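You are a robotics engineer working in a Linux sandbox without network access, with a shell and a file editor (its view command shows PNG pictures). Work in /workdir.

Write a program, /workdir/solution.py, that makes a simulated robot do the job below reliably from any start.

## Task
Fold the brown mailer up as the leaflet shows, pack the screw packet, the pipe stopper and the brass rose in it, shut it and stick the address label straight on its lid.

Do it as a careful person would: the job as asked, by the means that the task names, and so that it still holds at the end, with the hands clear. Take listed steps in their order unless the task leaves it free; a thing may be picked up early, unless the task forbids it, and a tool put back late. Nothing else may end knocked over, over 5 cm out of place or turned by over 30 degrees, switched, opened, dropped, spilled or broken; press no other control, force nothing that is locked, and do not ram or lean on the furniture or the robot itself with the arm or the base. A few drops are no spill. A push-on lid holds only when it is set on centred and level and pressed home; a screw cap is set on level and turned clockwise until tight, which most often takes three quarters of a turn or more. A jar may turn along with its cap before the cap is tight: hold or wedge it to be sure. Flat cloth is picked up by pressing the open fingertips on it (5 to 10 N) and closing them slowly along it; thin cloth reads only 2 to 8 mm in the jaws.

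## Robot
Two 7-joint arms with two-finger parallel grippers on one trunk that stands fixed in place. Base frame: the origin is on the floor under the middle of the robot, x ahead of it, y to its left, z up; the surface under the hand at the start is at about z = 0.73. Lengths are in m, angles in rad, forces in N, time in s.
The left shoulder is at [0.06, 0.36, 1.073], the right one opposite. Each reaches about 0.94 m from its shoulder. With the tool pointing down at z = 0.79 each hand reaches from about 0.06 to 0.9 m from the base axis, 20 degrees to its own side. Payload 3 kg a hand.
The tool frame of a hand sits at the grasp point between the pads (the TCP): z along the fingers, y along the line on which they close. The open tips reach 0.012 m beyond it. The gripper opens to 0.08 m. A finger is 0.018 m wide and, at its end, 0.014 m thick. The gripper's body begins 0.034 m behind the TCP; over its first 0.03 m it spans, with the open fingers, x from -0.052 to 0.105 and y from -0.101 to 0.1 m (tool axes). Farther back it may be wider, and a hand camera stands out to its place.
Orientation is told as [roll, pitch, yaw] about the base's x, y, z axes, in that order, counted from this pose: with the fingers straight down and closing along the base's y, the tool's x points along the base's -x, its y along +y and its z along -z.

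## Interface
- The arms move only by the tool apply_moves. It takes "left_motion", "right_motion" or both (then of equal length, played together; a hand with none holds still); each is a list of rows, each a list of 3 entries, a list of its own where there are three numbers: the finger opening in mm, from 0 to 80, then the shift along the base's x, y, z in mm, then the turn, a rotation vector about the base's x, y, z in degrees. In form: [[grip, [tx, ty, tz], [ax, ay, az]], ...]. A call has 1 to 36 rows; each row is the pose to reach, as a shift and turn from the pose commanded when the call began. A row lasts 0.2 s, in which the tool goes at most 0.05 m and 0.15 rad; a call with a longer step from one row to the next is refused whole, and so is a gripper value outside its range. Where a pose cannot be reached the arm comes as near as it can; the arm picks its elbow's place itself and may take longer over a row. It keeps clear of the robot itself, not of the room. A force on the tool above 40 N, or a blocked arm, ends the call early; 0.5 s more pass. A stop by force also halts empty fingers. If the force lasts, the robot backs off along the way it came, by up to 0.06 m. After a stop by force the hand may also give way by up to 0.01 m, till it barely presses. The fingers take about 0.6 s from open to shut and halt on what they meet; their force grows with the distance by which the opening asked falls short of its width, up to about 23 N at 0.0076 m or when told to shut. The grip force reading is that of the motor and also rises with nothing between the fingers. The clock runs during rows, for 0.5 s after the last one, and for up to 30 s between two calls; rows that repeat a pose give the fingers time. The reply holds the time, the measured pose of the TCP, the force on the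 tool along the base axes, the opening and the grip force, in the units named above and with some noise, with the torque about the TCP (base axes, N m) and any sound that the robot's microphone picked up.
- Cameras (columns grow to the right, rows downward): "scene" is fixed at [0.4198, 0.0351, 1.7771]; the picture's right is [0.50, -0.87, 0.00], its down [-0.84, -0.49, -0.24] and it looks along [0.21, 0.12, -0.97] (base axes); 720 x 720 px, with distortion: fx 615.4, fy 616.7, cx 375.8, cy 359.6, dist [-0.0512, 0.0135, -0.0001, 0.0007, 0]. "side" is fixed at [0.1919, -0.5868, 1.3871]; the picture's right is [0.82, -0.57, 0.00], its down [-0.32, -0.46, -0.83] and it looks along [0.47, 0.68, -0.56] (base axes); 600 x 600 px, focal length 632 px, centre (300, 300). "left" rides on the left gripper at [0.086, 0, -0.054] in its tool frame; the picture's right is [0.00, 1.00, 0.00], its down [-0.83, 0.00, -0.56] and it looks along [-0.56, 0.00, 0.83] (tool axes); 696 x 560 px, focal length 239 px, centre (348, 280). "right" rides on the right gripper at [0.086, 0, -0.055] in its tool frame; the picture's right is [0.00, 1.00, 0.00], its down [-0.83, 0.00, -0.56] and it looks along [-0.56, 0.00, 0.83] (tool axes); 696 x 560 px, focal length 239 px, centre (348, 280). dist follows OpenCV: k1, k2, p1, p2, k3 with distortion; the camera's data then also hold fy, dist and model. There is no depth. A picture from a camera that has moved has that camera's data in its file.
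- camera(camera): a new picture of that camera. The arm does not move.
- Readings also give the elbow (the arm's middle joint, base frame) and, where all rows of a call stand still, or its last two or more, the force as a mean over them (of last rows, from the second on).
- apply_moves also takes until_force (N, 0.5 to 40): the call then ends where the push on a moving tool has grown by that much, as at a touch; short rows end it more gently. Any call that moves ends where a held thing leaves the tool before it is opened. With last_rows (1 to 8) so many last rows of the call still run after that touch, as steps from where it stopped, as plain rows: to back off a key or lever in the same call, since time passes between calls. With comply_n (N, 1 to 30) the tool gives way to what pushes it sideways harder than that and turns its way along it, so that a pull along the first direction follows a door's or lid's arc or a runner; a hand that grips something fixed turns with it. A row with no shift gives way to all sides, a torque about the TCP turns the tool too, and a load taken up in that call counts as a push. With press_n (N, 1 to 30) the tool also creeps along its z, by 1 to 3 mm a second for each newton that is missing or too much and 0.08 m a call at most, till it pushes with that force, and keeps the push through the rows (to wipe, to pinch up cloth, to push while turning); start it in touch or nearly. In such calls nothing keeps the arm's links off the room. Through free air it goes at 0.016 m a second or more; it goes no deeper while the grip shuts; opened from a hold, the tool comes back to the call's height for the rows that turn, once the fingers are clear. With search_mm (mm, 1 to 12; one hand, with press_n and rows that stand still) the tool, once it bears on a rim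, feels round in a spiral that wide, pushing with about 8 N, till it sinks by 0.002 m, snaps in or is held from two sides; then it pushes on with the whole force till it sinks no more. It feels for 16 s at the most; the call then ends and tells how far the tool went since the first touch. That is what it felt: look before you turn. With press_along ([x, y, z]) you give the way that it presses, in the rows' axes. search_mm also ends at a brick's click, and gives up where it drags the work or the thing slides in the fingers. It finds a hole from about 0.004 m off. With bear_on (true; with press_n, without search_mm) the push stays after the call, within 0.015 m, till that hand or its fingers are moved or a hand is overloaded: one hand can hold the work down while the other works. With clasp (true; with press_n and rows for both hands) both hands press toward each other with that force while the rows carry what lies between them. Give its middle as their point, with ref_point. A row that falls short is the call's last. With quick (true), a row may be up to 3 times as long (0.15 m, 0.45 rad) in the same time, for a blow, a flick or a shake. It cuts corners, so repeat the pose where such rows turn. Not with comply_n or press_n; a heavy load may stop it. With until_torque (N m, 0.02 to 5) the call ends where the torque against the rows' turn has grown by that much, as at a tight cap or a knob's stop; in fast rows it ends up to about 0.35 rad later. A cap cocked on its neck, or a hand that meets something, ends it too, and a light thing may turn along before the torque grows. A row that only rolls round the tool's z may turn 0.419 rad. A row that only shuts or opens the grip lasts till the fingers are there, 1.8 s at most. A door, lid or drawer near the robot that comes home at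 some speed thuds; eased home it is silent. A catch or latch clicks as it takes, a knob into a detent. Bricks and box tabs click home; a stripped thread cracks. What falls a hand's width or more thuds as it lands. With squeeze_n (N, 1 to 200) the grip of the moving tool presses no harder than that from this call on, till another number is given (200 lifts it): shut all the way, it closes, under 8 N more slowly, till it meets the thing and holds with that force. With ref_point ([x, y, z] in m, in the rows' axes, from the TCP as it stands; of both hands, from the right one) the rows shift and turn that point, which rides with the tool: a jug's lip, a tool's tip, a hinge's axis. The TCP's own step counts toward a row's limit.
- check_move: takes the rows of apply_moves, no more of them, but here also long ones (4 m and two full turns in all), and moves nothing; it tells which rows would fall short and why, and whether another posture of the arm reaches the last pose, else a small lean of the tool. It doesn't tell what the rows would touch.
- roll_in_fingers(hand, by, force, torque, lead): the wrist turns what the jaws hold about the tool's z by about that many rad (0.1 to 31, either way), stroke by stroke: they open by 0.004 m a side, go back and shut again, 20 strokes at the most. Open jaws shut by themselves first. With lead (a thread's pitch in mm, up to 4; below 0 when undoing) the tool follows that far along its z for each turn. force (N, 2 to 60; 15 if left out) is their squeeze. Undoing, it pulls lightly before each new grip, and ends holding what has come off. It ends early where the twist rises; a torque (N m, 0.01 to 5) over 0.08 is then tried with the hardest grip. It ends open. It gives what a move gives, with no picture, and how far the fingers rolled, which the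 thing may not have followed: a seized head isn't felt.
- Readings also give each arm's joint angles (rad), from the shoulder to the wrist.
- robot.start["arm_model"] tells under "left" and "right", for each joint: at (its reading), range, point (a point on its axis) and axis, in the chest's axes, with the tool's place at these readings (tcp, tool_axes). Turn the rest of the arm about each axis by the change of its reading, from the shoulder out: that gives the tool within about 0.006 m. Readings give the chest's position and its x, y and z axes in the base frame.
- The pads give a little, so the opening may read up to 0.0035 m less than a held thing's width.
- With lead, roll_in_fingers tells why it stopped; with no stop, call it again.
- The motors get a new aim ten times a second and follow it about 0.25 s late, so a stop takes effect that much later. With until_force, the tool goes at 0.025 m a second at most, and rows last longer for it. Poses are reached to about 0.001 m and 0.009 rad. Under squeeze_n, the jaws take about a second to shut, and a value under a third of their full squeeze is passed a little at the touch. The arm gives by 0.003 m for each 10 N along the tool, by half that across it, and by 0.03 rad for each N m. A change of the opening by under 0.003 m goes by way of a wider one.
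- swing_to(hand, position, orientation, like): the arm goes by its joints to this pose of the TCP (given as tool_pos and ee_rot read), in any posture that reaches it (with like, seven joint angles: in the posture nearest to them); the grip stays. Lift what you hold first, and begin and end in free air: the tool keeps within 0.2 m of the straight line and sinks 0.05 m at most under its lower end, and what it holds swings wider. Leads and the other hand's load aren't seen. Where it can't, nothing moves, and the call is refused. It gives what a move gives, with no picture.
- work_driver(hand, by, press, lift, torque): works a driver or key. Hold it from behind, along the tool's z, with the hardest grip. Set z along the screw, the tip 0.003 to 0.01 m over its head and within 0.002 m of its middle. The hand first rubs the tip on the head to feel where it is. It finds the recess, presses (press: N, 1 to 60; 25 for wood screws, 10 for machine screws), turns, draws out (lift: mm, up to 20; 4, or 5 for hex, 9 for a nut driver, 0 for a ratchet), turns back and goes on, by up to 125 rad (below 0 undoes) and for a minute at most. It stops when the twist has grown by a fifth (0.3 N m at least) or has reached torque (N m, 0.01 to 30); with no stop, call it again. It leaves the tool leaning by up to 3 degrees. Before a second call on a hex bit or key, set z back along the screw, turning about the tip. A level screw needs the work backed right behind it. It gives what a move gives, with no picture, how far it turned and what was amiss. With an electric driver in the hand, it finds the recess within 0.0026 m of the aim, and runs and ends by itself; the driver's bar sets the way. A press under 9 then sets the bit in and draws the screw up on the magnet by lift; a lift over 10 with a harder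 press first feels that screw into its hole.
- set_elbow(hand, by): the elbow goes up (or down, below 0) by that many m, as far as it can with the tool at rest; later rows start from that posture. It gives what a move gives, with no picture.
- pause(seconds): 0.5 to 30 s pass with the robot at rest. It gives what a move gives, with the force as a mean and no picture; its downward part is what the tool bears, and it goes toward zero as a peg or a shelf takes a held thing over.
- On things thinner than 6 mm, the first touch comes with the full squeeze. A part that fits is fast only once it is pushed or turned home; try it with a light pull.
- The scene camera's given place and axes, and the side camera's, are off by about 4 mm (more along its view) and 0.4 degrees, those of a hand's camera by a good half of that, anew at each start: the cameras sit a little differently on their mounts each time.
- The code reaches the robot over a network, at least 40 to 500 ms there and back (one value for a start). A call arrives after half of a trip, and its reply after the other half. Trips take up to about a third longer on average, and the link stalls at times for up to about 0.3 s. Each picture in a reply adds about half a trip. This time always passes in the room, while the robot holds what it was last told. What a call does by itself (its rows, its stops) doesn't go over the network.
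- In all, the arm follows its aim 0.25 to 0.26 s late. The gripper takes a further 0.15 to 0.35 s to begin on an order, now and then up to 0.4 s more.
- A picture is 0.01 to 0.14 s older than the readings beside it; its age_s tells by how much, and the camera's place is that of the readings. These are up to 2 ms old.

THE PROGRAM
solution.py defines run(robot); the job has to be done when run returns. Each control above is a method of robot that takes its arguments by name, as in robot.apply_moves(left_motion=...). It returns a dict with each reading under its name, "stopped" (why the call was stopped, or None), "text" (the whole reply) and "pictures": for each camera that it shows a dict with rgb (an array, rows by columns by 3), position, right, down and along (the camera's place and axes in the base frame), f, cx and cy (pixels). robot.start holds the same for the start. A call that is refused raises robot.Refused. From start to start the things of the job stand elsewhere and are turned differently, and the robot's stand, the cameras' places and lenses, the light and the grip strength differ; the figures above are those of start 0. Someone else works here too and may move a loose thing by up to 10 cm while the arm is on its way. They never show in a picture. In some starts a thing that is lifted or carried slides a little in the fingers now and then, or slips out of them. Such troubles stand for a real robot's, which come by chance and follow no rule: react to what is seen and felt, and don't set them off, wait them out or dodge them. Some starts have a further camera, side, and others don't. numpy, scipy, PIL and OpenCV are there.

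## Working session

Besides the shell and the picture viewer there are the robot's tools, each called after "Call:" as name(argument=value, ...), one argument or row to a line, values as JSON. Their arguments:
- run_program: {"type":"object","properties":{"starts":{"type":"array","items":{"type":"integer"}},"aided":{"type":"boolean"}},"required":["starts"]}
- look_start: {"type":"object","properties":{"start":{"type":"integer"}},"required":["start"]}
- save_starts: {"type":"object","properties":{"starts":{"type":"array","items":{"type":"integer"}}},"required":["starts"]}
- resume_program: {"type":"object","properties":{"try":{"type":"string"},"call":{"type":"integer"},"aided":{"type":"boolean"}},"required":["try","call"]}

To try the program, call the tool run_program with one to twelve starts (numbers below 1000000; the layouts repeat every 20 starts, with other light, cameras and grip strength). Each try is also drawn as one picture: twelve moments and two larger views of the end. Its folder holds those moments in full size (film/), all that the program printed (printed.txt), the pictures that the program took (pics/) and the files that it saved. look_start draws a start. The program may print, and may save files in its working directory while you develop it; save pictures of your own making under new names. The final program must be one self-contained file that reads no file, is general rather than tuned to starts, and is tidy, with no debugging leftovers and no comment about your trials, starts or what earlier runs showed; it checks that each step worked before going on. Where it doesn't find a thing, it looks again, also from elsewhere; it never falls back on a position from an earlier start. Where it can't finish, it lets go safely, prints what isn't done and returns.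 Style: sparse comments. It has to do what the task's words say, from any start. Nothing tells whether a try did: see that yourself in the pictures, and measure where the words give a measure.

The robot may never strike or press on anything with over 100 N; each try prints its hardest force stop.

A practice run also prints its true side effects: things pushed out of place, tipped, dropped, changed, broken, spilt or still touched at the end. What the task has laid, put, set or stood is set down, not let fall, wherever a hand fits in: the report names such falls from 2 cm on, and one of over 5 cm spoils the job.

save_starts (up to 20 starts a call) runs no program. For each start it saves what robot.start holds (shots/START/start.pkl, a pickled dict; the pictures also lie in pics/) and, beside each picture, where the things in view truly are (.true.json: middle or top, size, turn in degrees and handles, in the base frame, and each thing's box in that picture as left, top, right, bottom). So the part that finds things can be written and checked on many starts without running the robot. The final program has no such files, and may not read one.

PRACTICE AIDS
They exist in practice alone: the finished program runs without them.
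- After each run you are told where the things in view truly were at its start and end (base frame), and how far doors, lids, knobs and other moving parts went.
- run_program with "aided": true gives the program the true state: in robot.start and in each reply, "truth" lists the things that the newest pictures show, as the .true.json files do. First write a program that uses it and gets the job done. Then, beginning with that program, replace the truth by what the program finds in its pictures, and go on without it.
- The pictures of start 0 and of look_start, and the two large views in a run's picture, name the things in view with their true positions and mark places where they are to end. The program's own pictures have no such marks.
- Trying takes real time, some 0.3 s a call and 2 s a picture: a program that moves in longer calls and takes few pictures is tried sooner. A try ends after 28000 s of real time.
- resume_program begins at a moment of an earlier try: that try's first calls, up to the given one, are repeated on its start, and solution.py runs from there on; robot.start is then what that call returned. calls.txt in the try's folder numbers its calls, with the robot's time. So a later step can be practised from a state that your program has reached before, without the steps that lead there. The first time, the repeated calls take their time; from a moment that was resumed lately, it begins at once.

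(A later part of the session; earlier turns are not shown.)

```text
truly, at the end (base frame, m): brown mailer middle [0.348, 0.077, 0.743], turned -86.0 degrees; screw packet middle [0.692, 0.189, 0.75], turned -159.0 degrees; brown mailer inside top [0.352, 0.077, 0.745], turned -86.0 degrees; pipe stopper middle [0.531, 0.294, 0.75], turned 165.0 degrees; brass rose middle [0.606, 0.294, 0.75], turned -167.0 degrees; address label middle [0.496, -0.387, 0.817], turned -90.0 degrees; brown mailer left wall top middle [0.339, 0.201, 0.794], turned to 25.2 degrees (shut 90.0, open 0.0); brown mailer left inner wall middle [0.341, 0.177, 0.812], turned to 70.0 degrees (shut 90.0, open 0.0); brown mailer left lid wing middle [0.437, 0.182, 0.843], turned to 0.1 degrees (shut 90.0, open 0.0); brown mailer right lid wing middle [0.447, -0.014, 0.845], turned to 13.4 degrees (shut 90.0, open 0.0); brown mailer right inner wall middle [0.362, -0.105, 0.743], turned to 0.1 degrees (shut 90.0, open 0.0); brown mailer right wall top middle [0.36, -0.074, 0.743], turned to -0.1 degrees (shut 90.0, open 0.0); brown mailer left outer wall middle [0.34, 0.183, 0.767], turned to 53.2 degrees (shut 90.0, open 0.0); brown mailer right back ear middle [0.398, -0.01, 0.778], turned to 74.8 degrees (shut 90.0, open 0.0); brown mailer left back ear middle [0.384, 0.17, 0.778], turned to 75.5 degrees (shut 90.0, open 0.0); brown mailer right front ear middle [0.317, -0.015, 0.776], turned to 78.0 degrees (shut 90.0, open 0.0)
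truly, parts that move: brown mailer right inner wall turns from 90 (shut) to 0 (open) degrees: -0 at the start, -10.4 to 3.5 on the way, 0.1 at the end; brown mailer right lid wing turns from 90 (shut) to 0 (open) degrees: 0 at the start, 0 to 32.5 on the way, 13.4 at the end; brown mailer right back ear turns from 90 (shut) to 0 (open) degrees: 0 at the start, -11.2 to 146.6 on the way, 74.8 at the end; brown mailer right wall top turns from 90 (shut) to 0 (open) degrees: -0 at the start, -9.6 to 0.7 on the way, -0.1 at the end; brown mailer left inner wall turns from 90 (shut) to 0 (open) degrees: -0 at the start, -0 to 124.2 on the way, 70 at the end; brown mailer right outer wall turns from 90 (shut) to 0 (open) degrees: 0 at the start, -1.4 to 9.3 on the way, 0 at the end; brown mailer left wall top turns from 90 (shut) to 0 (open) degrees: -0 at the start, -1.1 to 48.9 on the way, 25.2 at the end; brown mailer left back ear turns from 90 (shut) to 0 (open) degrees: 0 at the start, -11.2 to 146.3 on the way, 75.5 at the end
stopped (it found no way there; nothing moved); not done: roll in the left side; roll in the right side; push

start 25: the program ran to its end; ended at 465 s after 201 calls; force stops 1, the hardest at 40 N; side effects: none; picture: runs/077_start25/film.png
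truly, at the start (base frame, m): brown mailer middle [0.491, -0.04, 0.743], turned -90.0 degrees; screw packet middle [0.659, 0.129, 0.75], turned 81.0 degrees; brown mailer inside top [0.495, -0.04, 0.745], turned -90.0 degrees; pipe stopper middle [0.45, 0.264, 0.75], turned 6.0 degrees; brass rose middle [0.59, 0.155, 0.75], turned -108.0 degrees; address label middle [0.546, -0.34, 0.817], turned -90.0 degrees; label feeder middle [0.607, -0.34, 0.779], turned -90.0 degrees; brown mailer right back ear middle [0.57, -0.147, 0.743], turned to 0.0 degrees (shut 90.0, open 0.0); brown mailer right lid wing middle [0.651, -0.138, 0.743], turned to 0.0 degrees (shut 90.0, open 0.0); brown mailer right wall top middle [0.491, -0.191, 0.743], turned to -0.0 degrees (shut 90.0, open 0.0); brown mailer right inner wall middle [0.491, -0.223, 0.743], turned to -0.0 degrees (shut 90.0, open 0.0); brown mailer right outer wall middle [0.491, -0.158, 0.743], turned to 0.0 degrees (shut 90.0, open 0.0); brown mailer back wall middle [0.572, -0.04, 0.743], turned to -0.0 degrees (shut 90.0, open 0.0); brown mailer lid middle [0.651, -0.04, 0.743], turned to -0.0 degrees (shut 90.0, open 0.0); teal job board middle [0.566, -0.04, 0.736], turned -90.0 degrees; brown mailer right front ear middle [0.411, -0.147, 0.743], turned to -0.0 degrees (shut 90.0, open 0.0)
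truly, at the end (base frame, m): brown mailer middle [0.37, 0.31, 0.776], turned -137.0 degrees; screw packet middle [0.659, 0.129, 0.75], turned 81.0 degrees; brown mailer inside top [0.373, 0.307, 0.775], turned -137.0 degrees; pipe stopper middle [0.466, 0.267, 0.75], turned 4.0 degrees; brass rose middle [0.59, 0.155, 0.75], turned -108.0 degrees; address label middle [0.546, -0.34, 0.817], turned -90.0 degrees; brown mailer right inner wall middle [0.234, 0.188, 0.771], turned to -1.1 degrees (shut 90.0, open 0.0); brown mailer right front ear middle [0.296, 0.254, 0.829], turned to 71.8 degrees (shut 90.0, open 0.0); brown mailer right wall top middle [0.259, 0.208, 0.773], turned to -1.0 degrees (shut 90.0, open 0.0); brown mailer right outer wall middle [0.284, 0.23, 0.775], turned to -3.1 degrees (shut 90.0, open 0.0); brown mailer right back ear middle [0.344, 0.205, 0.773], turned to 74.6 degrees (shut 90.0, open 0.0); brown mailer left wall top middle [0.483, 0.37, 0.816], turned to 18.2 degrees (shut 90.0, open 0.0); brown mailer left inner wall middle [0.473, 0.346, 0.829], turned to 77.5 degrees (shut 90.0, open 0.0); brown mailer left front ear middle [0.429, 0.378, 0.829], turned to 79.5 degrees (shut 90.0, open 0.0); brown mailer right lid wing middle [0.395, 0.14, 0.783], turned to 14.7 degrees (shut 90.0, open 0.0); brown mailer left outer wall middle [0.458, 0.371, 0.795], turned to 54.5 degrees (shut 90.0, open 0.0)
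truly, parts that move: brown mailer right back ear turns from 90 (shut) to 0 (open) degrees: 0 at the start, -10.3 to 146.9 on the way, 74.6 at the end; brown mailer right lid wing turns from 90 (shut) to 0 (open) degrees: 0 at the start, 0 to 35.2 on the way, 14.7 at the end; brown mailer right wall top turns from 90 (shut) to 0 (open) degrees: -0 at the start, -11.9 to 5.7 on the way, -1 at the end; brown mailer right inner wall turns from 90 (shut) to 0 (open) degrees: -0 at the start, -10.9 to 5 on the way, -1.1 at the end; brown mailer right outer wall turns from 90 (shut) to 0 (open) degrees: 0 at the start, -21.1 to 67.4 on the way, -3.1 at the end; brown mailer back wall turns from 90 (shut) to 0 (open) degrees: -0 at the start, -0.1 to 142.1 on the way, 59.9 at the end; brown mailer lid turns from 90 (shut) to 0 (open) degrees: -0 at the start, -1.6 to 5.7 on the way, -1.6 at the end; brown mailer right front ear turns from 90 (shut) to 0 (open) degrees: -0 at the start, -15.8 to 152 on the way, 71.8 at the end
stopped (it did not work); not done: roll in the left side; roll in the right side; push the mailer back; pack

start 34: the program ran to its end; ended at 449 s after 206 calls; force stops 2, the hardest at 44 N; side effects: none; picture: runs/077_start34/film.png
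truly, at the start (base frame, m): brown mailer middle [0.588, -0.04, 0.743], turned -90.0 degrees; screw packet middle [0.734, 0.262, 0.75], turned -176.0 degrees; brown mailer inside top [0.592, -0.04, 0.745], turned -90.0 degrees; pipe stopper middle [0.83, 0.108, 0.75], turned 26.0 degrees; brass rose middle [0.836, 0.253, 0.75], turned 100.0 degrees; address label middle [0.643, -0.34, 0.817], turned -90.0 degrees; brown mailer right inner wall middle [0.588, -0.223, 0.743], turned to -0.0 degrees (shut 90.0, open 0.0); label feeder middle [0.704, -0.34, 0.779], turned -90.0 degrees; brown mailer right wall top middle [0.588, -0.191, 0.743], turned to -0.0 degrees (shut 90.0, open 0.0); brown mailer right outer wall middle [0.588, -0.158, 0.743], turned to 0.0 degrees (shut 90.0, open 0.0); brown mailer right front ear middle [0.508, -0.147, 0.743], turned to -0.0 degrees (shut 90.0, open 0.0); brown mailer left inner wall middle [0.588, 0.143, 0.743], turned to -0.0 degrees (shut 90.0, open 0.0); brown mailer right back ear middle [0.668, -0.147, 0.743], turned to 0.0 degrees (shut 90.0, open 0.0); brown mailer left wall top middle [0.588, 0.111, 0.743], turned to -0.0 degrees (shut 90.0, open 0.0); brown mailer left outer wall middle [0.588, 0.078, 0.743], turned to 0.0 degrees (shut 90.0, open 0.0); brown mailer left front ear middle [0.508, 0.068, 0.743], turned to -0.0 degrees (shut 90.0, open 0.0)
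truly, at the end (base frame, m): brown mailer middle [0.454, 0.196, 0.79], turned -97.0 degrees; screw packet middle [0.734, 0.262, 0.75], turned -176.0 degrees; brown mailer inside top [0.457, 0.196, 0.787], turned -97.0 degrees; pipe stopper middle [0.83, 0.108, 0.75], turned 26.0 degrees; brass rose middle [0.836, 0.253, 0.75], turned 100.0 degrees; address label middle [0.644, -0.34, 0.817], turned -90.0 degrees; brown mailer right inner wall middle [0.472, 0.019, 0.807], turned to -1.5 degrees (shut 90.0, open 0.0); brown mailer right wall top middle [0.463, 0.05, 0.802], turned to -1.5 degrees (shut 90.0, open 0.0); brown mailer right front ear middle [0.459, 0.105, 0.836], turned to 77.7 degrees (shut 90.0, open 0.0); brown mailer right outer wall middle [0.453, 0.081, 0.796], turned to 26.6 degrees (shut 90.0, open 0.0); brown mailer right back ear middle [0.493, 0.1, 0.765], turned to 74.1 degrees (shut 90.0, open 0.0); brown mailer left front ear middle [0.479, 0.283, 0.836], turned to 78.7 degrees (shut 90.0, open 0.0); brown mailer left wall top middle [0.514, 0.314, 0.811], turned to 44.3 degrees (shut 90.0, open 0.0); brown mailer left inner wall middle [0.52, 0.285, 0.815], turned to 69.3 degrees (shut 90.0, open 0.0); brown mailer left outer wall middle [0.488, 0.299, 0.8], turned to 52.2 degrees (shut 90.0, open 0.0); brown mailer front wall middle [0.457, 0.196, 0.855], turned to 78.3 degrees (shut 90.0, open 0.0)
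truly, parts that move: brown mailer right inner wall turns from 90 (shut) to 0 (open) degrees: -0 at the start, -4.8 to 6.2 on the way, -1.5 at the end; brown mailer right wall top turns from 90 (shut) to 0 (open) degrees: -0 at the start, -4.9 to 6.8 on the way, -1.5 at the end; brown mailer right outer wall turns from 90 (shut) to 0 (open) degrees: 0 at the start, -3.6 to 31.2 on the way, 26.6 at the end; brown mailer right front ear turns from 90 (shut) to 0 (open) degrees: -0 at the start, -14.2 to 151.4 on the way, 77.7 at the end; brown mailer left inner wall turns from 90 (shut) to 0 (open) degrees: -0 at the start, -0 to 124 on the way, 69.3 at the end; brown mailer right back ear turns from 90 (shut) to 0 (open) degrees: 0 at the start, -10.7 to 145.5 on the way, 74.1 at the end; brown mailer left wall top turns from 90 (shut) to 0 (open) degrees: -0 at the start, -0.8 to 114.9 on the way, 44.3 at the end; brown mailer left outer wall turns from 90 (shut) to 0 (open) degrees: 0 at the start, -0.4 to 91.1 on the way, 52.2 at the end
stopped (it did not work); not done: roll in the left side; roll in the right side; push the mailer back; pack

start 35: the program ran to its end; ended at 411 s after 176 calls; force stops 3, the hardest at 40 N; side effects: none; picture: runs/077_start35/film.png
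truly, at the start (base frame, m): brown mailer middle [0.388, 0.01, 0.743], turned -90.0 degrees; screw packet middle [0.659, 0.309, 0.75], turned -112.0 degrees; brown mailer inside top [0.392, 0.01, 0.745], turned -90.0 degrees; pipe stopper middle [0.628, 0.192, 0.75], turned -22.0 degrees; brass rose middle [0.463, 0.374, 0.75], turned -45.0 degrees; address label middle [0.443, -0.29, 0.817], turned -90.0 degrees; brown mailer left inner wall middle [0.388, 0.193, 0.743], turned to -0.0 degrees (shut 90.0, open 0.0); brown mailer left wall top middle [0.388, 0.161, 0.743], turned to -0.0 degrees (shut 90.0, open 0.0); brown mailer right outer wall middle [0.388, -0.108, 0.743], turned to 0.0 degrees (shut 90.0, open 0.0); brown mailer right back ear middle [0.468, -0.097, 0.743], turned to 0.0 degrees (shut 90.0, open 0.0); brown mailer back wall middle [0.469, 0.01, 0.743], turned to -0.0 degrees (shut 90.0, open 0.0); brown mailer right wall top middle [0.388, -0.141, 0.743], turned to -0.0 degrees (shut 90.0, open 0.0); teal job board middle [0.463, 0.01, 0.736], turned -90.0 degrees; brown mailer right front ear middle [0.308, -0.097, 0.743], turned to -0.0 degrees (shut 90.0, open 0.0); brown mailer front wall middle [0.307, 0.01, 0.743], turned to 0.0 degrees (shut 90.0, open 0.0); brown mailer left outer wall middle [0.388, 0.128, 0.743], turned to 0.0 degrees (shut 90.0, open 0.0)
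truly, at the end (base frame, m): brown mailer middle [0.302, 0.069, 0.79], turned -81.0 degrees; screw packet middle [0.659, 0.309, 0.75], turned -112.0 degrees; brown mailer inside top [0.305, 0.069, 0.787], turned -81.0 degrees; pipe stopper middle [0.628, 0.192, 0.75], turned -22.0 degrees; brass rose middle [0.463, 0.374, 0.75], turned -45.0 degrees; address label middle [0.443, -0.29, 0.817], turned -90.0 degrees; brown mailer left wall top middle [0.325, 0.201, 0.811], turned to 40.6 degrees (shut 90.0, open 0.0); brown mailer left inner wall middle [0.341, 0.176, 0.818], turned to 69.1 degrees (shut 90.0, open 0.0); brown mailer right inner wall middle [0.328, -0.112, 0.789], turned to -1.5 degrees (shut 90.0, open 0.0); brown mailer left front ear middle [0.3, 0.159, 0.836], turned to 78.2 degrees (shut 90.0, open 0.0); brown mailer right wall top middle [0.325, -0.08, 0.79], turned to -1.5 degrees (shut 90.0, open 0.0); brown mailer left outer wall middle [0.305, 0.178, 0.8], turned to 49.4 degrees (shut 90.0, open 0.0); brown mailer right front ear middle [0.328, -0.017, 0.837], turned to 79.4 degrees (shut 90.0, open 0.0); brown mailer right outer wall middle [0.32, -0.048, 0.79], turned to -0.7 degrees (shut 90.0, open 0.0); brown mailer left back ear middle [0.339, 0.166, 0.765], turned to 75.7 degrees (shut 90.0, open 0.0); brown mailer left lid wing middle [0.418, 0.187, 0.744], turned to 0.1 degrees (shut 90.0, open 0.0)
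truly, parts that move: brown mailer left inner wall turns from 90 (shut) to 0 (open) degrees: -0 at the start, -0 to 123.8 on the way, 69.1 at the end; brown mailer left wall top turns from 90 (shut) to 0 (open) degrees: -0 at the start, -0.9 to 82.3 on the way, 40.6 at the end; brown mailer right outer wall turns from 90 (shut) to 0 (open) degrees: 0 at the start, -0.8 to 1.3 on the way, -0.7 at the end; brown mailer right back ear turns from 90 (shut) to 0 (open) degrees: 0 at the start, -11.2 to 146.1 on the way, 75 at the end; brown mailer back wall turns from 90 (shut) to 0 (open) degrees: -0 at the start, -0.1 to 142.7 on the way, 74.1 at the end; brown mailer right wall top turns from 90 (shut) to 0 (open) degrees: -0 at the start, -1.8 to 0.5 on the way, -1.5 at the end; brown mailer right front ear turns from 90 (shut) to 0 (open) degrees: -0 at the start, -17 to 153.9 on the way, 79.4 at the end; brown mailer front wall turns from 90 (shut) to 0 (open) degrees: 0 at the start, 0 to 145.3 on the way, 77.2 at the end
stopped (a pose was out of reach); not done: roll in the left side; roll in the right side; push the mailer ba

start 36: the program ran to its end; ended at 415 s after 200 calls; force stops 0; side effects: none; picture: runs/077_start36/film.png
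truly, at the start (base frame, m): brown mailer middle [0.538, -0.14, 0.743], turned -90.0 degrees; screw packet middle [0.502, 0.103, 0.75], turned -89.0 degrees; brown mailer inside top [0.542, -0.14, 0.745], turned -90.0 degrees; pipe stopper middle [0.673, 0.056, 0.75], turned -159.0 degrees; brass rose middle [0.782, 0.025, 0.75], turned -54.0 degrees; address label middle [0.593, -0.44, 0.817], turned -90.0 degrees; brown mailer right wall top middle [0.538, -0.291, 0.743], turned to -0.0 degrees (shut 90.0, open 0.0); brown mailer right inner wall middle [0.538, -0.323, 0.743], turned to -0.0 degrees (shut 90.0, open 0.0); brown mailer right outer wall middle [0.538, -0.258, 0.743], turned to 0.0 degrees (shut 90.0, open 0.0); brown mailer right front ear middle [0.459, -0.247, 0.743], turned to -0.0 degrees (shut 90.0, open 0.0); brown mailer right back ear middle [0.618, -0.247, 0.743], turned to 0.0 degrees (shut 90.0, open 0.0); label feeder middle [0.654, -0.44, 0.779], turned -90.0 degrees; brown mailer left inner wall middle [0.538, 0.043, 0.743], turned to -0.0 degrees (shut 90.0, open 0.0); brown mailer left wall top middle [0.538, 0.011, 0.743], turned to -0.0 degrees (shut 90.0, open 0.0); brown mailer front wall middle [0.457, -0.14, 0.743], turned to 0.0 degrees (shut 90.0, open 0.0); brown mailer left outer wall middle [0.538, -0.022, 0.743], turned to 0.0 degrees (shut 90.0, open 0.0)
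truly, at the end (base frame, m): brown mailer middle [0.547, -0.139, 0.743], turned -84.0 degrees; screw packet middle [0.502, 0.103, 0.75], turned -89.0 degrees; brown mailer inside top [0.551, -0.138, 0.745], turned -84.0 degrees; pipe stopper middle [0.673, 0.056, 0.75], turned -159.0 degrees; brass rose middle [0.782, 0.025, 0.75], turned -54.0 degrees; address label middle [0.594, -0.44, 0.817], turned -90.0 degrees; brown mailer left lid wing middle [0.619, -0.032, 0.848], turned to 0.1 degrees (shut 90.0, open 0.0); brown mailer right lid wing middle [0.639, -0.228, 0.848], turned to 1.4 degrees (shut 90.0, open 0.0); brown mailer left inner wall middle [0.53, 0.028, 0.77], turned to 52.7 degrees (shut 90.0, open 0.0); brown mailer right inner wall middle [0.565, -0.32, 0.744], turned to 0.5 degrees (shut 90.0, open 0.0); brown mailer left wall top middle [0.531, 0.011, 0.745], turned to 7.7 degrees (shut 90.0, open 0.0); brown mailer left back ear middle [0.576, -0.044, 0.777], turned to 73.2 degrees (shut 90.0, open 0.0); brown mailer right wall top middle [0.562, -0.289, 0.744], turned to -0.3 degrees (shut 90.0, open 0.0); brown mailer right back ear middle [0.595, -0.225, 0.777], turned to 75.2 degrees (shut 90.0, open 0.0); brown mailer left front ear middle [0.502, -0.053, 0.776], turned to 79.0 degrees (shut 90.0, open 0.0); label feeder middle [0.655, -0.44, 0.779], turned -90.0 degrees
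truly, parts that move: brown mailer right wall top turns from 90 (shut) to 0 (open) degrees: -0 at the start, -0.9 to -0 on the way, -0.3 at the end; brown mailer right inner wall turns from 90 (shut) to 0 (open) degrees: -0 at the start, -0 to 1 on the way, 0.5 at the end; brown mailer right outer wall turns from 90 (shut) to 0 (open) degrees: 0 at the start, -0.2 to 2 on the way, 0 at the end; brown mailer right front ear turns from 90 (shut) to 0 (open) degrees: -0 at the start, -14.8 to 155.7 on the way, 79.6 at the end; brown mailer right back ear turns from 90 (shut) to 0 (open) degrees: 0 at the start, -11 to 147.6 on the way, 75.2 at the end; brown mailer left inner wall turns from 90 (shut) to 0 (open) degrees: -0 at the start, -0 to 113.8 on the way, 52.7 at the end; brown mailer left wall top turns from 90 (shut) to 0 (open) degrees: -0 at the start, -0.7 to 19.6 on the way, 7.7 at the end; brown mailer front wall turns from 90 (shut) to 0 (open) degrees: 0 at the start, 0 to 144.5 on the way, 92 at the end
stopped (it did not work); not done: roll in the left side; roll in the right side; push the mailer back; pack

start 37: the program ran to its end; ended at 496 s after 207 calls; force stops 0; side effects: none; picture: runs/077_start37/film.png
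truly, at the start (base frame, m): brown mailer middle [0.488, -0.14, 0.743], turned -90.0 degrees; screw packet middle [0.428, 0.178, 0.75], turned -120.0 degrees; brown mailer inside top [0.492, -0.14, 0.745], turned -90.0 degrees; pipe stopper middle [0.688, 0.087, 0.75], turned 113.0 degrees; brass rose middle [0.419, 0.105, 0.75], turned 163.0 degrees; address label middle [0.543, -0.44, 0.817], turned -90.0 degrees; label feeder middle [0.604, -0.44, 0.779], turned -90.0 degrees; brown mailer right back ear middle [0.568, -0.247, 0.743], turned to 0.0 degrees (shut 90.0, open 0.0); brown mailer right lid wing middle [0.649, -0.238, 0.743], turned to 0.0 degrees (shut 90.0, open 0.0); brown mailer right inner wall middle [0.488, -0.323, 0.743], turned to -0.0 degrees (shut 90.0, open 0.0); brown mailer right wall top middle [0.488, -0.291, 0.743], turned to -0.0 degrees (shut 90.0, open 0.0); brown mailer right outer wall middle [0.488, -0.258, 0.743], turned to 0.0 degrees (shut 90.0, open 0.0); brown mailer lid middle [0.649, -0.14, 0.743], turned to -0.0 degrees (shut 90.0, open 0.0); brown mailer back wall middle [0.569, -0.14, 0.743], turned to -0.0 degrees (shut 90.0, open 0.0); teal job board middle [0.563, -0.14, 0.736], turned -90.0 degrees; brown mailer tuck flap middle [0.724, -0.14, 0.743], turned to -0.0 degrees (shut 90.0, open 0.0)
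truly, at the end (base frame, m): brown mailer middle [0.495, -0.142, 0.743], turned -91.0 degrees; screw packet middle [0.428, 0.178, 0.75], turned -120.0 degrees; brown mailer inside top [0.499, -0.142, 0.745], turned -91.0 degrees; pipe stopper middle [0.688, 0.087, 0.75], turned 113.0 degrees; brass rose middle [0.419, 0.105, 0.75], turned 163.0 degrees; address label middle [0.543, -0.44, 0.817], turned -90.0 degrees; brown mailer left lid wing middle [0.575, -0.044, 0.849], turned to 0.1 degrees (shut 90.0, open 0.0); brown mailer right lid wing middle [0.572, -0.241, 0.849], turned to 1.3 degrees (shut 90.0, open 0.0); brown mailer left inner wall middle [0.497, 0.026, 0.773], turned to 6.6 degrees (shut 90.0, open 0.0); brown mailer right inner wall middle [0.493, -0.325, 0.744], turned to 0.4 degrees (shut 90.0, open 0.0); brown mailer left wall top middle [0.497, 0.008, 0.747], turned to 49.3 degrees (shut 90.0, open 0.0); brown mailer right wall top middle [0.493, -0.293, 0.744], turned to -0.1 degrees (shut 90.0, open 0.0); brown mailer left back ear middle [0.534, -0.052, 0.776], turned to 76.5 degrees (shut 90.0, open 0.0); brown mailer right back ear middle [0.532, -0.233, 0.776], turned to 75.7 degrees (shut 90.0, open 0.0); brown mailer left front ear middle [0.462, -0.052, 0.775], turned to 79.3 degrees (shut 90.0, open 0.0); brown mailer left outer wall middle [0.497, -0.024, 0.744], turned to 0.6 degrees (shut 90.0, open 0.0)
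truly, parts that move: brown mailer right back ear turns from 90 (shut) to 0 (open) degrees: 0 at the start, -11.7 to 146.1 on the way, 75.7 at the end; brown mailer right lid wing turns from 90 (shut) to 0 (open) degrees: 0 at the start, 0 to 3.9 on the way, 1.3 at the end; brown mailer right inner wall turns from 90 (shut) to 0 (open) degrees: -0 at the start, -0 to 1 on the way, 0.4 at the end; brown mailer right wall top turns from 90 (shut) to 0 (open) degrees: -0 at the start, -0.9 to 0.1 on the way, -0.1 at the end; brown mailer right outer wall turns from 90 (shut) to 0 (open) degrees: 0 at the start, -0.2 to 1.4 on the way, 0.3 at the end; brown mailer lid turns from 90 (shut) to 0 (open) degrees: -0 at the start, -0 to 5.7 on the way, 1.2 at the end; brown mailer back wall turns from 90 (shut) to 0 (open) degrees: -0 at the start, -0.1 to 142.9 on the way, 75.3 at the end; brown mailer tuck flap turns from 90 (shut) to 0 (open) degrees: -0 at the start, -0 to 109.9 on the way, 33.7 at the end
stopped (it did not work); not done: roll in the left side; roll in the right side; push the mailer back; pack

start 39: the program ran to its end; ended at 406 s after 181 calls; force stops 1, the hardest at 45 N; side effects: parcel on the floor; picture: runs/077_start39/film.png
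truly, at the start (base frame, m): brown mailer middle [0.588, -0.09, 0.743], turned -90.0 degrees; screw packet middle [0.713, 0.118, 0.75], turned 52.0 degrees; brown mailer inside top [0.592, -0.09, 0.745], turned -90.0 degrees; pipe stopper middle [0.543, 0.16, 0.75], turned 122.0 degrees; brass rose middle [0.652, 0.289, 0.75], turned 151.0 degrees; address label middle [0.643, -0.39, 0.817], turned -90.0 degrees; brown mailer right wall top middle [0.588, -0.241, 0.743], turned to -0.0 degrees (shut 90.0, open 0.0); brown mailer right outer wall middle [0.588, -0.208, 0.743], turned to 0.0 degrees (shut 90.0, open 0.0); brown mailer right inner wall middle [0.588, -0.273, 0.743], turned to -0.0 degrees (shut 90.0, open 0.0); brown mailer right front ear middle [0.509, -0.197, 0.743], turned to -0.0 degrees (shut 90.0, open 0.0); brown mailer right back ear middle [0.668, -0.197, 0.743], turned to 0.0 degrees (shut 90.0, open 0.0); brown mailer front wall middle [0.507, -0.09, 0.743], turned to 0.0 degrees (shut 90.0, open 0.0); label feeder middle [0.704, -0.39, 0.779], turned -90.0 degrees; brown mailer left inner wall middle [0.588, 0.093, 0.743], turned to -0.0 degrees (shut 90.0, open 0.0); brown mailer back wall middle [0.669, -0.09, 0.743], turned to -0.0 degrees (shut 90.0, open 0.0); teal job board middle [0.663, -0.09, 0.736], turned -90.0 degrees
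truly, at the end (base frame, m): brown mailer middle [0.464, -0.038, 0.001], turned 11.0 degrees; screw packet middle [0.713, 0.118, 0.75], turned 52.0 degrees; brown mailer inside top [0.463, -0.034, 0.003], turned 11.0 degrees; pipe stopper middle [0.543, 0.16, 0.75], turned 122.0 degrees; brass rose middle [0.652, 0.289, 0.75], turned 151.0 degrees; address label middle [0.643, -0.39, 0.817], turned -90.0 degrees; teal job board middle [0.663, -0.09, 0.736], turned -90.0 degrees; leaflet middle [1.019, -0.023, 0.863], turned -90.0 degrees; label feeder middle [0.704, -0.39, 0.779], turned -90.0 degrees
truly, parts that move: brown mailer right wall top turns from 90 (shut) to 0 (open) degrees: -0 at the start, -8.1 to 0.4 on the way, -8.1 at the end; brown mailer right outer wall turns from 90 (shut) to 0 (open) degrees: 0 at the start, -1.3 to 12.6 on the way, 2.8 at the end; brown mailer right inner wall turns from 90 (shut) to 0 (open) degrees: -0 at the start, -8.2 to 0.9 on the way, -8.2 at the end; brown mailer right front ear turns from 90 (shut) to 0 (open) degrees: -0 at the start, -12.7 to 156.5 on the way, 80.6 at the end; brown mailer right back ear turns from 90 (shut) to 0 (open) degrees: 0 at the start, -11.6 to 145.2 on the way, 74.2 at the end; brown mailer front wall turns from 90 (shut) to 0 (open) degrees: 0 at the start, 0 to 143.4 on the way, 77.6 at the end; brown mailer left inner wall turns from 90 (shut) to 0 (open) degrees: -0 at the start, -0 to 112.1 on the way, 63.1 at the end; brown mailer back wall turns from 90 (shut) to 0 (open) degrees: -0 at the start, -0.1 to 142.8 on the way, 80.5 at the end
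stopped (it did not work); not done: roll in the left side; roll in the right side; push the mailer back; pack
```

```bash
cd /workdir; for s in 4 37; do echo == $s; grep '^  ' runs/077_start$s/moves.txt | cut -c1-170 | head -22; done; echo; awk '/^lock_side left/{c++} c==1' runs/077_start4/moves.txt | sed 's/ e1\.[0-9]* q[-0-9.,]*//g' | cut -c1-150 | tail -n +10 | head -32
```

```text
== 4
  start0  t0 c0 d[538,-40] y0
  swing left
  swing right
  look1  t10 c0 d[0,0] y0
  look2 crease_front t18 c0 d[0,0] y0
  look3 crease_front t43 c0 fw~36 d[1,0] y0
  look4 draw_near t58 c0 fw~30 d[-31,-1] y0
  look5 raise_walls t68 c0 d[0,0] y0
  look6 raise_walls t98 c0 tf?58 d[-1,1] y-1
  look7 raise_walls t162 c0 bw~76 fw~78 tf?35 d[0,0] y-1
  look8 fold_ears left t201 c0 lfe=79 lbe=75 bw~64 fw~64 d[1,0] y-1
  look9 fold_ears right t252 c0 rfe=84 rbe=7 bw~76 fw~76 d[6,1] y1
  look10 fold_ears right t292 c0 rbe=75 d[1,-1] y1
  look11 lock_side left t330 c0 lwt=53 liw=11 l~5 d[1,0] y0
  look12 lock_side left t342 c0 low=36 lwt=44 liw=5 bw~72 d[0,0] y0
  look13 lock_side left t391 c0 low=51 liw=67 bw~-89 l~98 d[-54,78] y-6
  look14 lock_side left t447 c0 bw=66 l=0 d[-7,138] y-21
  look15 lock_side left t501 c0 d[-66,119] y-39
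  P stopped (it did not work); not done: roll in the left side; roll in the right side; push the mailer back; pack the brass rose; pack the pipe stopper; pack the screw p
== 37
  start0  t0 c0 d[488,-140] y0
  swing left
  swing right
  look1  t11 c0 d[0,0] y0
  look2 crease_front t20 c0 d[0,0] y0
  look3 crease_front t48 c0 fw~37 d[2,0] y0
  look4 raise_walls t60 c0 d[0,0] y0
  look5 raise_walls t94 c0 tf?58 d[-2,1] y-1
  look6 raise_walls t161 c0 rfe=-5 bw~79 fw~78 tf?35 d[1,-1] y-1
  look7 fold_ears left t206 c0 lfe=79 lbe=77 bw~64 fw~62 d[0,1] y-1
  look8 fold_ears right t263 c0 rfe=82 rbe=76 bw~76 fw~82 d[1,-1] y-1
  look9 lock_side left t317 c0 d[1,1] y-1
  P trying again: the left inner wall stayed down
  look10 lock_side left t333 c0 low?85 d[-1,-1] y-1
  look11 lock_side left t387 c0 lwt=6 d[2,0] y-1
  P trying again: the left inner wall stayed down
  look12 lock_side left t403 c0 d[-1,0] y-1
  look13 lock_side left t445 c0 lwt=56 liw=8 d[1,-1] y-1
  look14 lock_side left t484 c0 lwt=49 d[3,-1] y-1
  P stopped (it did not work); not done: roll in the left side; roll in the right side; push the mailer back; pack the brass rose; pack the pipe stopper; pack the screw p

seat:244 t310 c0 |L [-21.8,224.6,1.6] d[-1,0,-1] F[-1,5,3] w0 |r [-5.6,-166.9,4.6] d[0,-2,-8] F[-2,0,21] w70
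seat:244 t311 c0 |L [-21.7,224.5,1.6] d[-1,0,-1] F[-1,4,3] w0 |r [-5.6,-167.0,4.6] d[0,-2,-8] F[0,-2,22] w70
seat:244 t312 c0 |L [-21.7,224.4,1.3] d[-1,0,-1] F[0,4,4] w0 |r [-5.6,-167.0,4.6] d[0,-2,-8] F[-2,-2,22] w70
pry:255 t315 c0 |L [-22.0,212.7,37.6] d[0,-1,0] F[-1,5,1] w0 |r [-5.3,-167.4,4.6] d[0,-1,-8] F[-1,-3,23] w70
stand_up:263 t317 c0 |L [-21.5,226.5,2.5] d[-1,1,0] F[0,0,0] w0 |r [-5.3,-167.3,4.6] d[0,-1,-8] F[-1,-3,22] w70
stand_up:265 t322 c0 |L [-21.9,205.0,46.9] d[0,-1,0] F[0,3,1] w0 |r [-5.2,-167.4,4.6] d[0,-1,-8] F[0,-3,22] w70
crease_inner:431 t327 c0 |L [-8.6,134.7,38.9] d[-1,1,-1] F[-1,0,1] w0 |r [-4.9,-167.3,4.6] d[-1,-1,-8] F[0,-2,22] w70
crease_inner:432 t330 c0 |L [-11.2,169.7,100.0] d[1,0,0] F[0,-1,0] w76 |r [-5.0,-167.2,4.6] d[-1,-1,-8] F[1,-2,22] w70
  look11 lock_side left t330 c0 lwt=53 liw=11 l~5 d[1,0] y0
lift_outer:438 t334 c0 |L [-8.3,150.5,31.8] d[0,3,-2] F[-1,-3,1] w3 |r [-3.2,-166.8,4.7] d[0,-2,-8] F[0,-1,21] w70
lift_outer:439 t340 c0 |L [-8.0,133.7,76.4] d[0,1,0] F[0,-1,0] w62 |r [-3.3,-166.8,4.7] d[0,-2,-8] F[0,-2,22] w70
lift_outer:440 t342 c0 |L [-9.5,187.5,124.4] d[-1,3,1] F[0,-1,0] w76 |r [-3.3,-166.8,4.7] d[0,-2,-8] F[2,0,21] w70
  look12 lock_side left t342 c0 low=36 lwt=44 liw=5 bw~72 d[0,0] y0
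roll_in:451 t344 c0 |L [-7.9,209.8,56.9] d[-2,-2,1] F[0,0,-1] w62 |r [-3.4,-166.8,4.7] d[0,-2,-8] F[2,0,21] w70
roll_in:452 t348 c0 |L [-9.6,112.1,58.5] d[0,1,-1] F[1,1,0] w62 |r [-3.5,-166.7,4.8] d[0,-2,-8] F[2,-1,22] w70
roll_in:453 t350 c0 |L [-9.9,63.9,57.8] d[0,0,0] F[0,4,1] w62 |r [-3.6,-166.8,4.7] d[0,-2,-8] F[1,-1,22] w70
roll_in:454 t353 c0 |L [-8.5,68.0,28.7] d[-2,2,-2] F[-1,1,3] w43 |r [-3.7,-166.9,4.7] d[0,-2,-8] F[1,-1,21] w70
roll_in:455 t356 c0 |L [-8.9,79.7,25.7] d[-1,2,-2] F[1,-2,4] w21 |r [-3.7,-167.1,4.7] d[0,-2,-8] F[-1,-1,23] w70
lock_side:486 t358 c0 |L [-10.2,85.1,25.3] d[-2,0,-1] F[1,1,4] w9 |r [-3.8,-166.7,4.6] d[0,-2,-8] F[0,-1,22] w70
lock_side:487 t359 c0 |L [-5.6,81.0,25.7] d[1,5,-4] F[-1,-8,8] w19 |r [-3.3,-166.6,4.6] d[0,-2,-8] F[1,1,21] w70
lock_side:489 t361 c0 |l [-3.9,82.8,25.6] d[-1,3,-4] F[0,-3,8] w21 |R [-4.0,-181.4,105.9] d[4,1,4] F[0,-2,1] w70
square_walls:404 t366 c0 |l [-4.9,84.2,23.9] d[0,1,-2] F[-3,0,7] w23 |R [5.7,-112.3,115.3] d[0,0,0] F[3,-1,0] w78
square_walls:406 t372 c0 |l [-3.1,85.8,22.2] d[-2,0,0] F[2,2,3] w24 |R [-66.0,-59.6,42.4] d[2,0,0] F[-4,-3,1] w0
square_walls:408 t374 c0 |l [-3.9,85.1,22.4] d[-1,0,0] F[-1,1,4] w24 |R [-2.1,-172.6,112.2] d[2,3,-2] F[0,-1,0] w0
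lock_side:493 t375 c0 |L [-3.5,84.3,20.5] d[-2,1,-4] F[1,3,11] w24 |r [-2.2,-172.6,112.4] d[2,3,-2] F[0,1,0] w0
lock_side:493 t377 c0 |L [-3.4,84.3,20.3] d[-2,1,-9] F[-1,2,21] w24 |r [-2.3,-172.5,112.5] d[2,2,-2] F[0,0,0] w0
lock_side:493 t379 c0 |L [-3.1,84.2,20.1] d[-2,1,-11] F[-3,5,29] w24 |r [-2.5,-172.6,112.6] d[3,3,-3] F[0,0,0] w0
lock_side:494 t380 c0 |L [-2.7,84.2,20.9] d[0,0,0] F[-1,-1,0] w12 |r [-2.0,-172.5,112.2] d[2,2,-2] F[0,0,0] w0
lock_side:495 t388 c0 |L [1.7,169.6,110.3] d[-2,0,0] F[0,0,-1] w30 |r [-1.9,-172.6,112.2] d[2,3,-2] F[0,0,-1] w0
park:200 t391 c0 |L [20.4,200.1,150.9] d[0,0,-1] F[0,0,0] w80 |R [18.2,-199.7,148.4] d[2,0,2] F[-1,-1,0] w80
  look13 lock_side left t391 c0 low=51 liw=67 bw~-89 l~98 d[-54,78] y-6
```

```bash
cd /workdir; for s in 0 1 3 6 11 25 34 35 36 39; do echo "== $s: $(grep '^  ' runs/077_start$s/moves.txt | grep -v 'swing\|start0\|crease_front\|look1 ' | sed 's/  look[0-9]* //; s/ t[0-9]* c0//; s/lock_side left/LS/; s/fold_ears/E/; s/raise_walls/W/' | cut -c1-130 | head -13 | tr '\n' '|')"; done; sed -n 131,170p dev/old/s1.py
```

```text
== 0: draw_near d[-83,0] y0|draw_near fw~25 d[-3,0] y0|W d[0,0] y0|W tf?58 d[-2,0] y-1|W bw~74 fw~78 tf?35 d[1,-1] y-1|push_back d[56,0] y-1|E left lfe=82 lbe=74 bw~63 fw~60 d[2,1] y-1|E right rfe=79 rbe=74 rlw=16 bw~57 fw~78 l~26 d[1,2] y-1|LS lwt=43 liw=22 d[2,0] y-1|LS low=37 liw=7 l~22 d[0,0] y-1|LS low=51 liw=64 bw~-88 d[-65,79] y-6|  ! square_walls:406 stopped in row 21 (right hand): the force on the tool passed its limit at 40 N (the readings are from after t|  P trying again: stopped in row 21 (right hand): the force on the tool passed its limit at 40 N (the readings are from after the |
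== 1: W d[0,0] y0|W tf?58 d[0,0] y0|  ! W:365 a pose was out of reach [[5, 170, 30], [-91, -167, 131]]|  P trying again: a pose was out of reach|W rfe=-4 bw~75 fw~79 d[1,-1] y0|E left lfe=79 lbe=75 bw~63 fw~69 d[-1,0] y0|  ! fold_ear:395 stopped in row 6 (left hand): the force on the tool passed its limit at 40 N (the readings are from after the sto|  P trying again: stopped in row 6 (left hand): the force on the tool passed its limit at 40 N (the readings are from after the st|E right rbe=76 fw~74 l~-3 d[2,0] y0|E right rfe=79 bw~79 fw~81 d[0,0] y0|LS lwt=14 liw=54 bw~75 l~5 d[1,1] y0|LS low=38 liw=33 fw~77 bw~71 d[0,0] y0|LS low=50 lwt=24 liw=70 bw~-97 l~104 d[-7,93] y-8|
== 3: W d[0,-1] y0|W tf?58 d[-2,0] y0|W rfe=-6 bw~78 fw~79 tf?35 d[0,-2] y0|E left lfe=79 lbe=75 bw~63 fw~65 d[0,0] y0|  ! fold_ear:395 stopped in row 6 (left hand): the force on the tool passed its limit at 40 N (the readings are from after the sto|  P trying again: stopped in row 6 (left hand): the force on the tool passed its limit at 40 N (the readings are from after the st|  ! back_out:213 a pose was out of reach [[-83, -140, 44]]|E right rbe=78 d[1,0] y0|  ! fold_ear:395 stopped in row 10 (right hand): the force on the tool passed its limit at 40 N (the readings are from after the s|  P trying again: stopped in row 10 (right hand): the force on the tool passed its limit at 40 N (the readings are from after the |  ! back_out:213 a pose was out of reach [[-81, -140, 43]]|  ! park:200 a pose was out of reach [[19, 200, 150], [21, -198, 128]]|  P stopped (a pose was out of reach); not done: fold in the right ears; roll in the left side; roll in the right side; push the m|
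== 6: draw_near fw~30 d[-26,0] y0|W d[0,0] y0|W tf?58 d[-1,0] y0|W bw~76 fw~78 tf?35 d[0,1] y0|E left lfe=82 lbe=75 bw~65 fw~61 l~-3 d[1,0] y-1|  ! square_walls:404 stopped in row 22 (right hand): the force on the tool passed its limit at 41 N (the readings are from after t|  P trying again: stopped in row 22 (right hand): the force on the tool passed its limit at 41 N (the readings are from after the |E right rfe=80 rbe=73 rlw=7 bw~57 fw~66 l~16 d[1,3] y0|LS lwt=54 liw=11 d[2,0] y-1|LS low=36 lwt=46 liw=4 l~10 d[-1,0] y0|LS low=50 liw=64 d[-64,87] y-6|  ! square_walls:406 stopped in row 22 (right hand): the force on the tool passed its limit at 57 N (the readings are from after t|  P trying again: stopped in row 22 (right hand): the force on the tool passed its limit at 57 N (the readings are from after the |
== 11: W d[0,0] y8|W tf?58 d[-1,0] y7|W rfe=-5 bw~75 fw~79 tf?35 d[0,-2] y7|E left lfe=79 lbe=76 bw~63 fw~62 d[1,1] y7|  ! fold_ear:395 stopped in row 6 (right hand): the force on the tool passed its limit at 40 N (the readings are from after the st|  P trying again: stopped in row 6 (right hand): the force on the tool passed its limit at 40 N (the readings are from after the s|E right rbe=75 d[1,1] y7|E right rfe=78 bw~77 fw~80 d[2,1] y8|LS lwt=14 liw=52 l~-2 d[2,0] y8|LS low=38 liw=31 bw~72 l~3 d[-1,0] y8|LS low=51 lwt=25 liw=70 d[-62,106] y-6|  ! roll_in:454 stopped in row 9 (left hand): the force on the tool passed its limit at 49 N (the readings are from after the stop|  P trying again: stopped in row 9 (left hand): the force on the tool passed its limit at 49 N (the readings are from after the st|
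== 25: W d[1,0] y0|W tf?58 d[-2,0] y-1|W rfe=-4 bw~74 fw~78 tf?35 d[1,-1] y-1|E left lfe=78 lbe=76 bw~63 fw~61 d[1,1] y0|  ! fold_ear:395 stopped in row 6 (right hand): the force on the tool passed its limit at 40 N (the readings are from after the st|  P trying again: stopped in row 6 (right hand): the force on the tool passed its limit at 40 N (the readings are from after the s|E right rbe=75 fw~72 d[1,2] y0|E right rfe=78 bw~77 fw~79 d[1,0] y0|LS lwt=53 liw=10 d[1,-1] y0|LS low=37 lwt=44 liw=5 bw~73 d[0,1] y0|LS low=51 liw=67 d[-74,97] y-7|LS fw=79 bw=67 l~236 d[-34,111] y-26|LS fw=68 bw=60 l=-2 lwt=18 liw=78 d[-89,109] y-47|
== 34: draw_near d[-79,0] y0|W d[0,0] y0|W fw~27 tf?58 d[-1,1] y-1|W bw~75 fw~78 tf?35 d[1,-1] y-1|push_back l~-1 d[48,0] y-1|E left lfe=78 lbe=75 bw~64 fw~60 d[1,0] y-1|  ! fold_ear:395 stopped in row 6 (left hand): the force on the tool passed its limit at 40 N (the readings are from after the sto|  P trying again: stopped in row 6 (left hand): the force on the tool passed its limit at 40 N (the readings are from after the st|E right rbe=75 fw~68 d[1,3] y-2|E right rfe=78 bw~76 fw~78 l~3 d[1,1] y-1|LS lwt=58 liw=5 d[2,0] y-2|LS low=38 lwt=45 bw~72 d[-1,1] y-1|LS bw=64 low=51 liw=68 l~235 d[-57,97] y-11|
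== 35: W d[0,0] y0|W tf?58 d[-2,1] y-1|W rfe=-5 bw~74 fw~80 l~5 tf?35 d[-1,-1] y-1|E left lfe=78 lbe=76 bw~64 fw~60 l~-1 d[0,0] y-1|  ! fold_ear:393 stopped in row 9 (left hand): the force on the tool passed its limit at 40 N (the readings are from after the sto|  P trying again: stopped in row 9 (left hand): the force on the tool passed its limit at 40 N (the readings are from after the st|E right d[1,2] y-1|  ! fold_ear:395 stopped in row 6 (right hand): the force on the tool passed its limit at 40 N (the readings are from after the st|  P trying again: stopped in row 6 (right hand): the force on the tool passed its limit at 40 N (the readings are from after the s|E right rbe=76 d[0,1] y-1|E right rfe=80 bw~76 fw~78 l~3 d[1,-2] y-1|LS lwt=40 liw=26 d[1,1] y-1|LS low=38 liw=7 bw~72 d[-1,1] y-1|
== 36: W d[0,0] y0|W tf?58 d[-2,0] y0|W bw~77 fw~75 tf?35 d[3,0] y0|E left lfe=79 lbe=74 bw~62 fw~63 d[1,1] y0|E right rfe=80 rbe=75 bw~77 fw~77 d[1,0] y0|LS d[1,1] y0|  P trying again: the left inner wall stayed down|LS l~4 low?85 d[-2,-2] y-1|LS lwt=9 liw=57 d[-6,-1] y1|LS l~1 d[6,3] y4|LS d[4,-1] y6|  P stopped (it did not work); not done: roll in the left side; roll in the right side; push the mailer back; pack the brass rose;|
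== 39: draw_near d[-61,-2] y0|W d[0,0] y0|W fw~29 tf?58 d[-2,1] y-1|W bw~74 fw~78 l~5 tf?35 d[2,-1] y-1|E left lfe=78 lbe=76 bw~64 fw~60 l~0 d[1,1] y-1|E right rfe=81 rbe=75 bw~76 fw~78 d[1,0] y-1|LS lwt=56 liw=6 d[2,-1] y-1|LS low=38 lwt=45 liw=3 bw~73 d[0,0] y-1|LS l=-0 low=50 liw=63 d[-74,105] y-17|  ! roll_in:453 stopped in row 8 (left hand): the force on the tool passed its limit at 45 N (the readings are from after the stop|  P trying again: stopped in row 8 (left hand): the force on the tool passed its limit at 45 N (the readings are from after the st|LS d[19,-49] y101|  ! lock_side:469 a pose was out of reach [[32, 140, 134], [-29, -126, 133]]|
def side(A, h, done):
    s, k = SIDE[h], OTHER[h]
    f, o = Flap((-22, 150.6 * s), (0, s), 58.9, 14), ori(0)
    A.go({h: (f.H + f.n * 77 + Z * 110, o, 0), k: (V(-51.4, -70 * s, 95), out(k, 15, -3), 30) if done else (V(-5, -168 * s, 130), out(k, 12), 70)})
    def hold():
        if done:
            A.go({k: [(V(-51.4, -62 * s, 70), None, 30), V(-51.4, -52 * s, 26), (None, None, 0)]}, step=15, hold=3)
            for _ in range(2): A.go({k: A.cmd(k) + (A.force(k) - Z * 14) * V(0.25, 0.25, 0.36)}, step=2, hold=1)
            show(A, "hold", k)
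        else: press(A, k, (-5, -168 * s), out(k, 12), 70, 25)
    hold(); QUIET.append(1)
    for _ in range(4):
        safe_pry(A, h, f, o, hold)
        p = f.H + f.n * (f.L + f.half + 4)
        A.go({h: [p + Z * 35, p + Z * 20]}, step=20, hold=1); truth(A, h)
        if KNOWN.get(h[0] + "wt", 0) + KNOWN.get(h[0] + "iw", 0) > 1.5: break
    A.go({h: ease(p + Z * 2.2, zs=(8, 4, 1.5, 0))}, hold=1)
    p = A.cmd(h) - f.n * 3
    A.go({h: [p] * 5 + [p + f.L * (f.n * (cs(a)[0] - 1) + Z * (cs(a)[1] - 0.06)) for a in range(5, 57, 3)]}, press_n=5, press_along=-f.n); show(A, "s2", h); truth(A, h)
    A.go({h: [f.tip(a) + V(12 * min(1, (a - 60) / 60), 0, 0) for a in range(65, 131, 5)]}, step=6, hold=1); show(A, "flat", h); truth(A, h)
    A.go({h: [f.tip(a) + X * 12 for a in range(110, 59, -20)] + [V(-10, 200 * s, 80), (V(-10, 158 * s, 80), o, 76)]}, step=15); find(A, h)
    G = lambda b: V(-8, s * (88.2 + 65.5 * cs(b)[0]), 30 + 65 * cs(b)[1])
    A.go({h: [G(0) + Y * s * 5, (G(0), None, 30), (None, None, 0)]}, step=15, hold=3); show(A, "pinch", h)
    A.go({h: [G(b) for b in range(5, 88, 5)]}, hold=1); show(A, "lift", h); truth(A, h, "side")
    A.go({h: [G(b) for b in range(75, 44, -10)] + [(None, None, 62)]}, hold=2)
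    A.go({h: [A.cmd(h) + Z * 45, jaw(s, 235, 95, 62, 30), jaw(s, 235, 42, 62, 30)]}); truth(A, h, "side")
    A.go({h: [jaw(s, 140, 42, 62, 30)]}, step=8, hold=1); show(A, "mid", h); truth(A, h, "side")
    A.go({h: [jaw(s, 91, 42, 62, 30)]}, step=5, hold=1); show(A, "in", h); truth(A, h, "side")
    A.go({h: [jaw(s, 91, z, g, l) for z, g, l in ((38, 62, 21), (32, 56, 15), (28, 50, 10), (25, 43, 5))]}, step=4, hold=1); show(A, "half", h); truth(A, h, "side")
    QUIET.pop(); A.go({h: [jaw(s, 91, 24, g) for g in (37, 31, 25, 19)]}, step=4, hold=2); show(A, "near", h); truth(A, h, "side")
    A.go({h: (V(-12, 85 * s, 24), None, 0)}, hold=3); show(A, "shut", h); truth(A, h, "side")
    A.go({h: (V(-5, 85.5 * s, 22), ori(0))}, hold=3, squeeze_n=4); show(A, "light", h)
    if not done:
        release(A, k, V(0, -180 * s, 110)); square(A, k)
    for _ in range(4):
        A.go({h: A.cmd(h) - Z * min(5, (25 - A.force(h)[2]) * 0.3)}, step=1.5, hold=2); show(A, "palm", h); truth(A, h, "side", "scene")
    A.go({h: A.at(h) + Z}, squeeze_n=200)
    A.go({h: (None, None, 30)}, hold=2); A.go({h: [V(-15, 85 * s, 75), V(0, 170 * s, 110)]})
    if done: A.go({k: [(A.at(k), None, 30)] * 3 + [V(-51, -70 * s, 95), V(0, -170 * s, 110)]})
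    find(A, h, "side")
```

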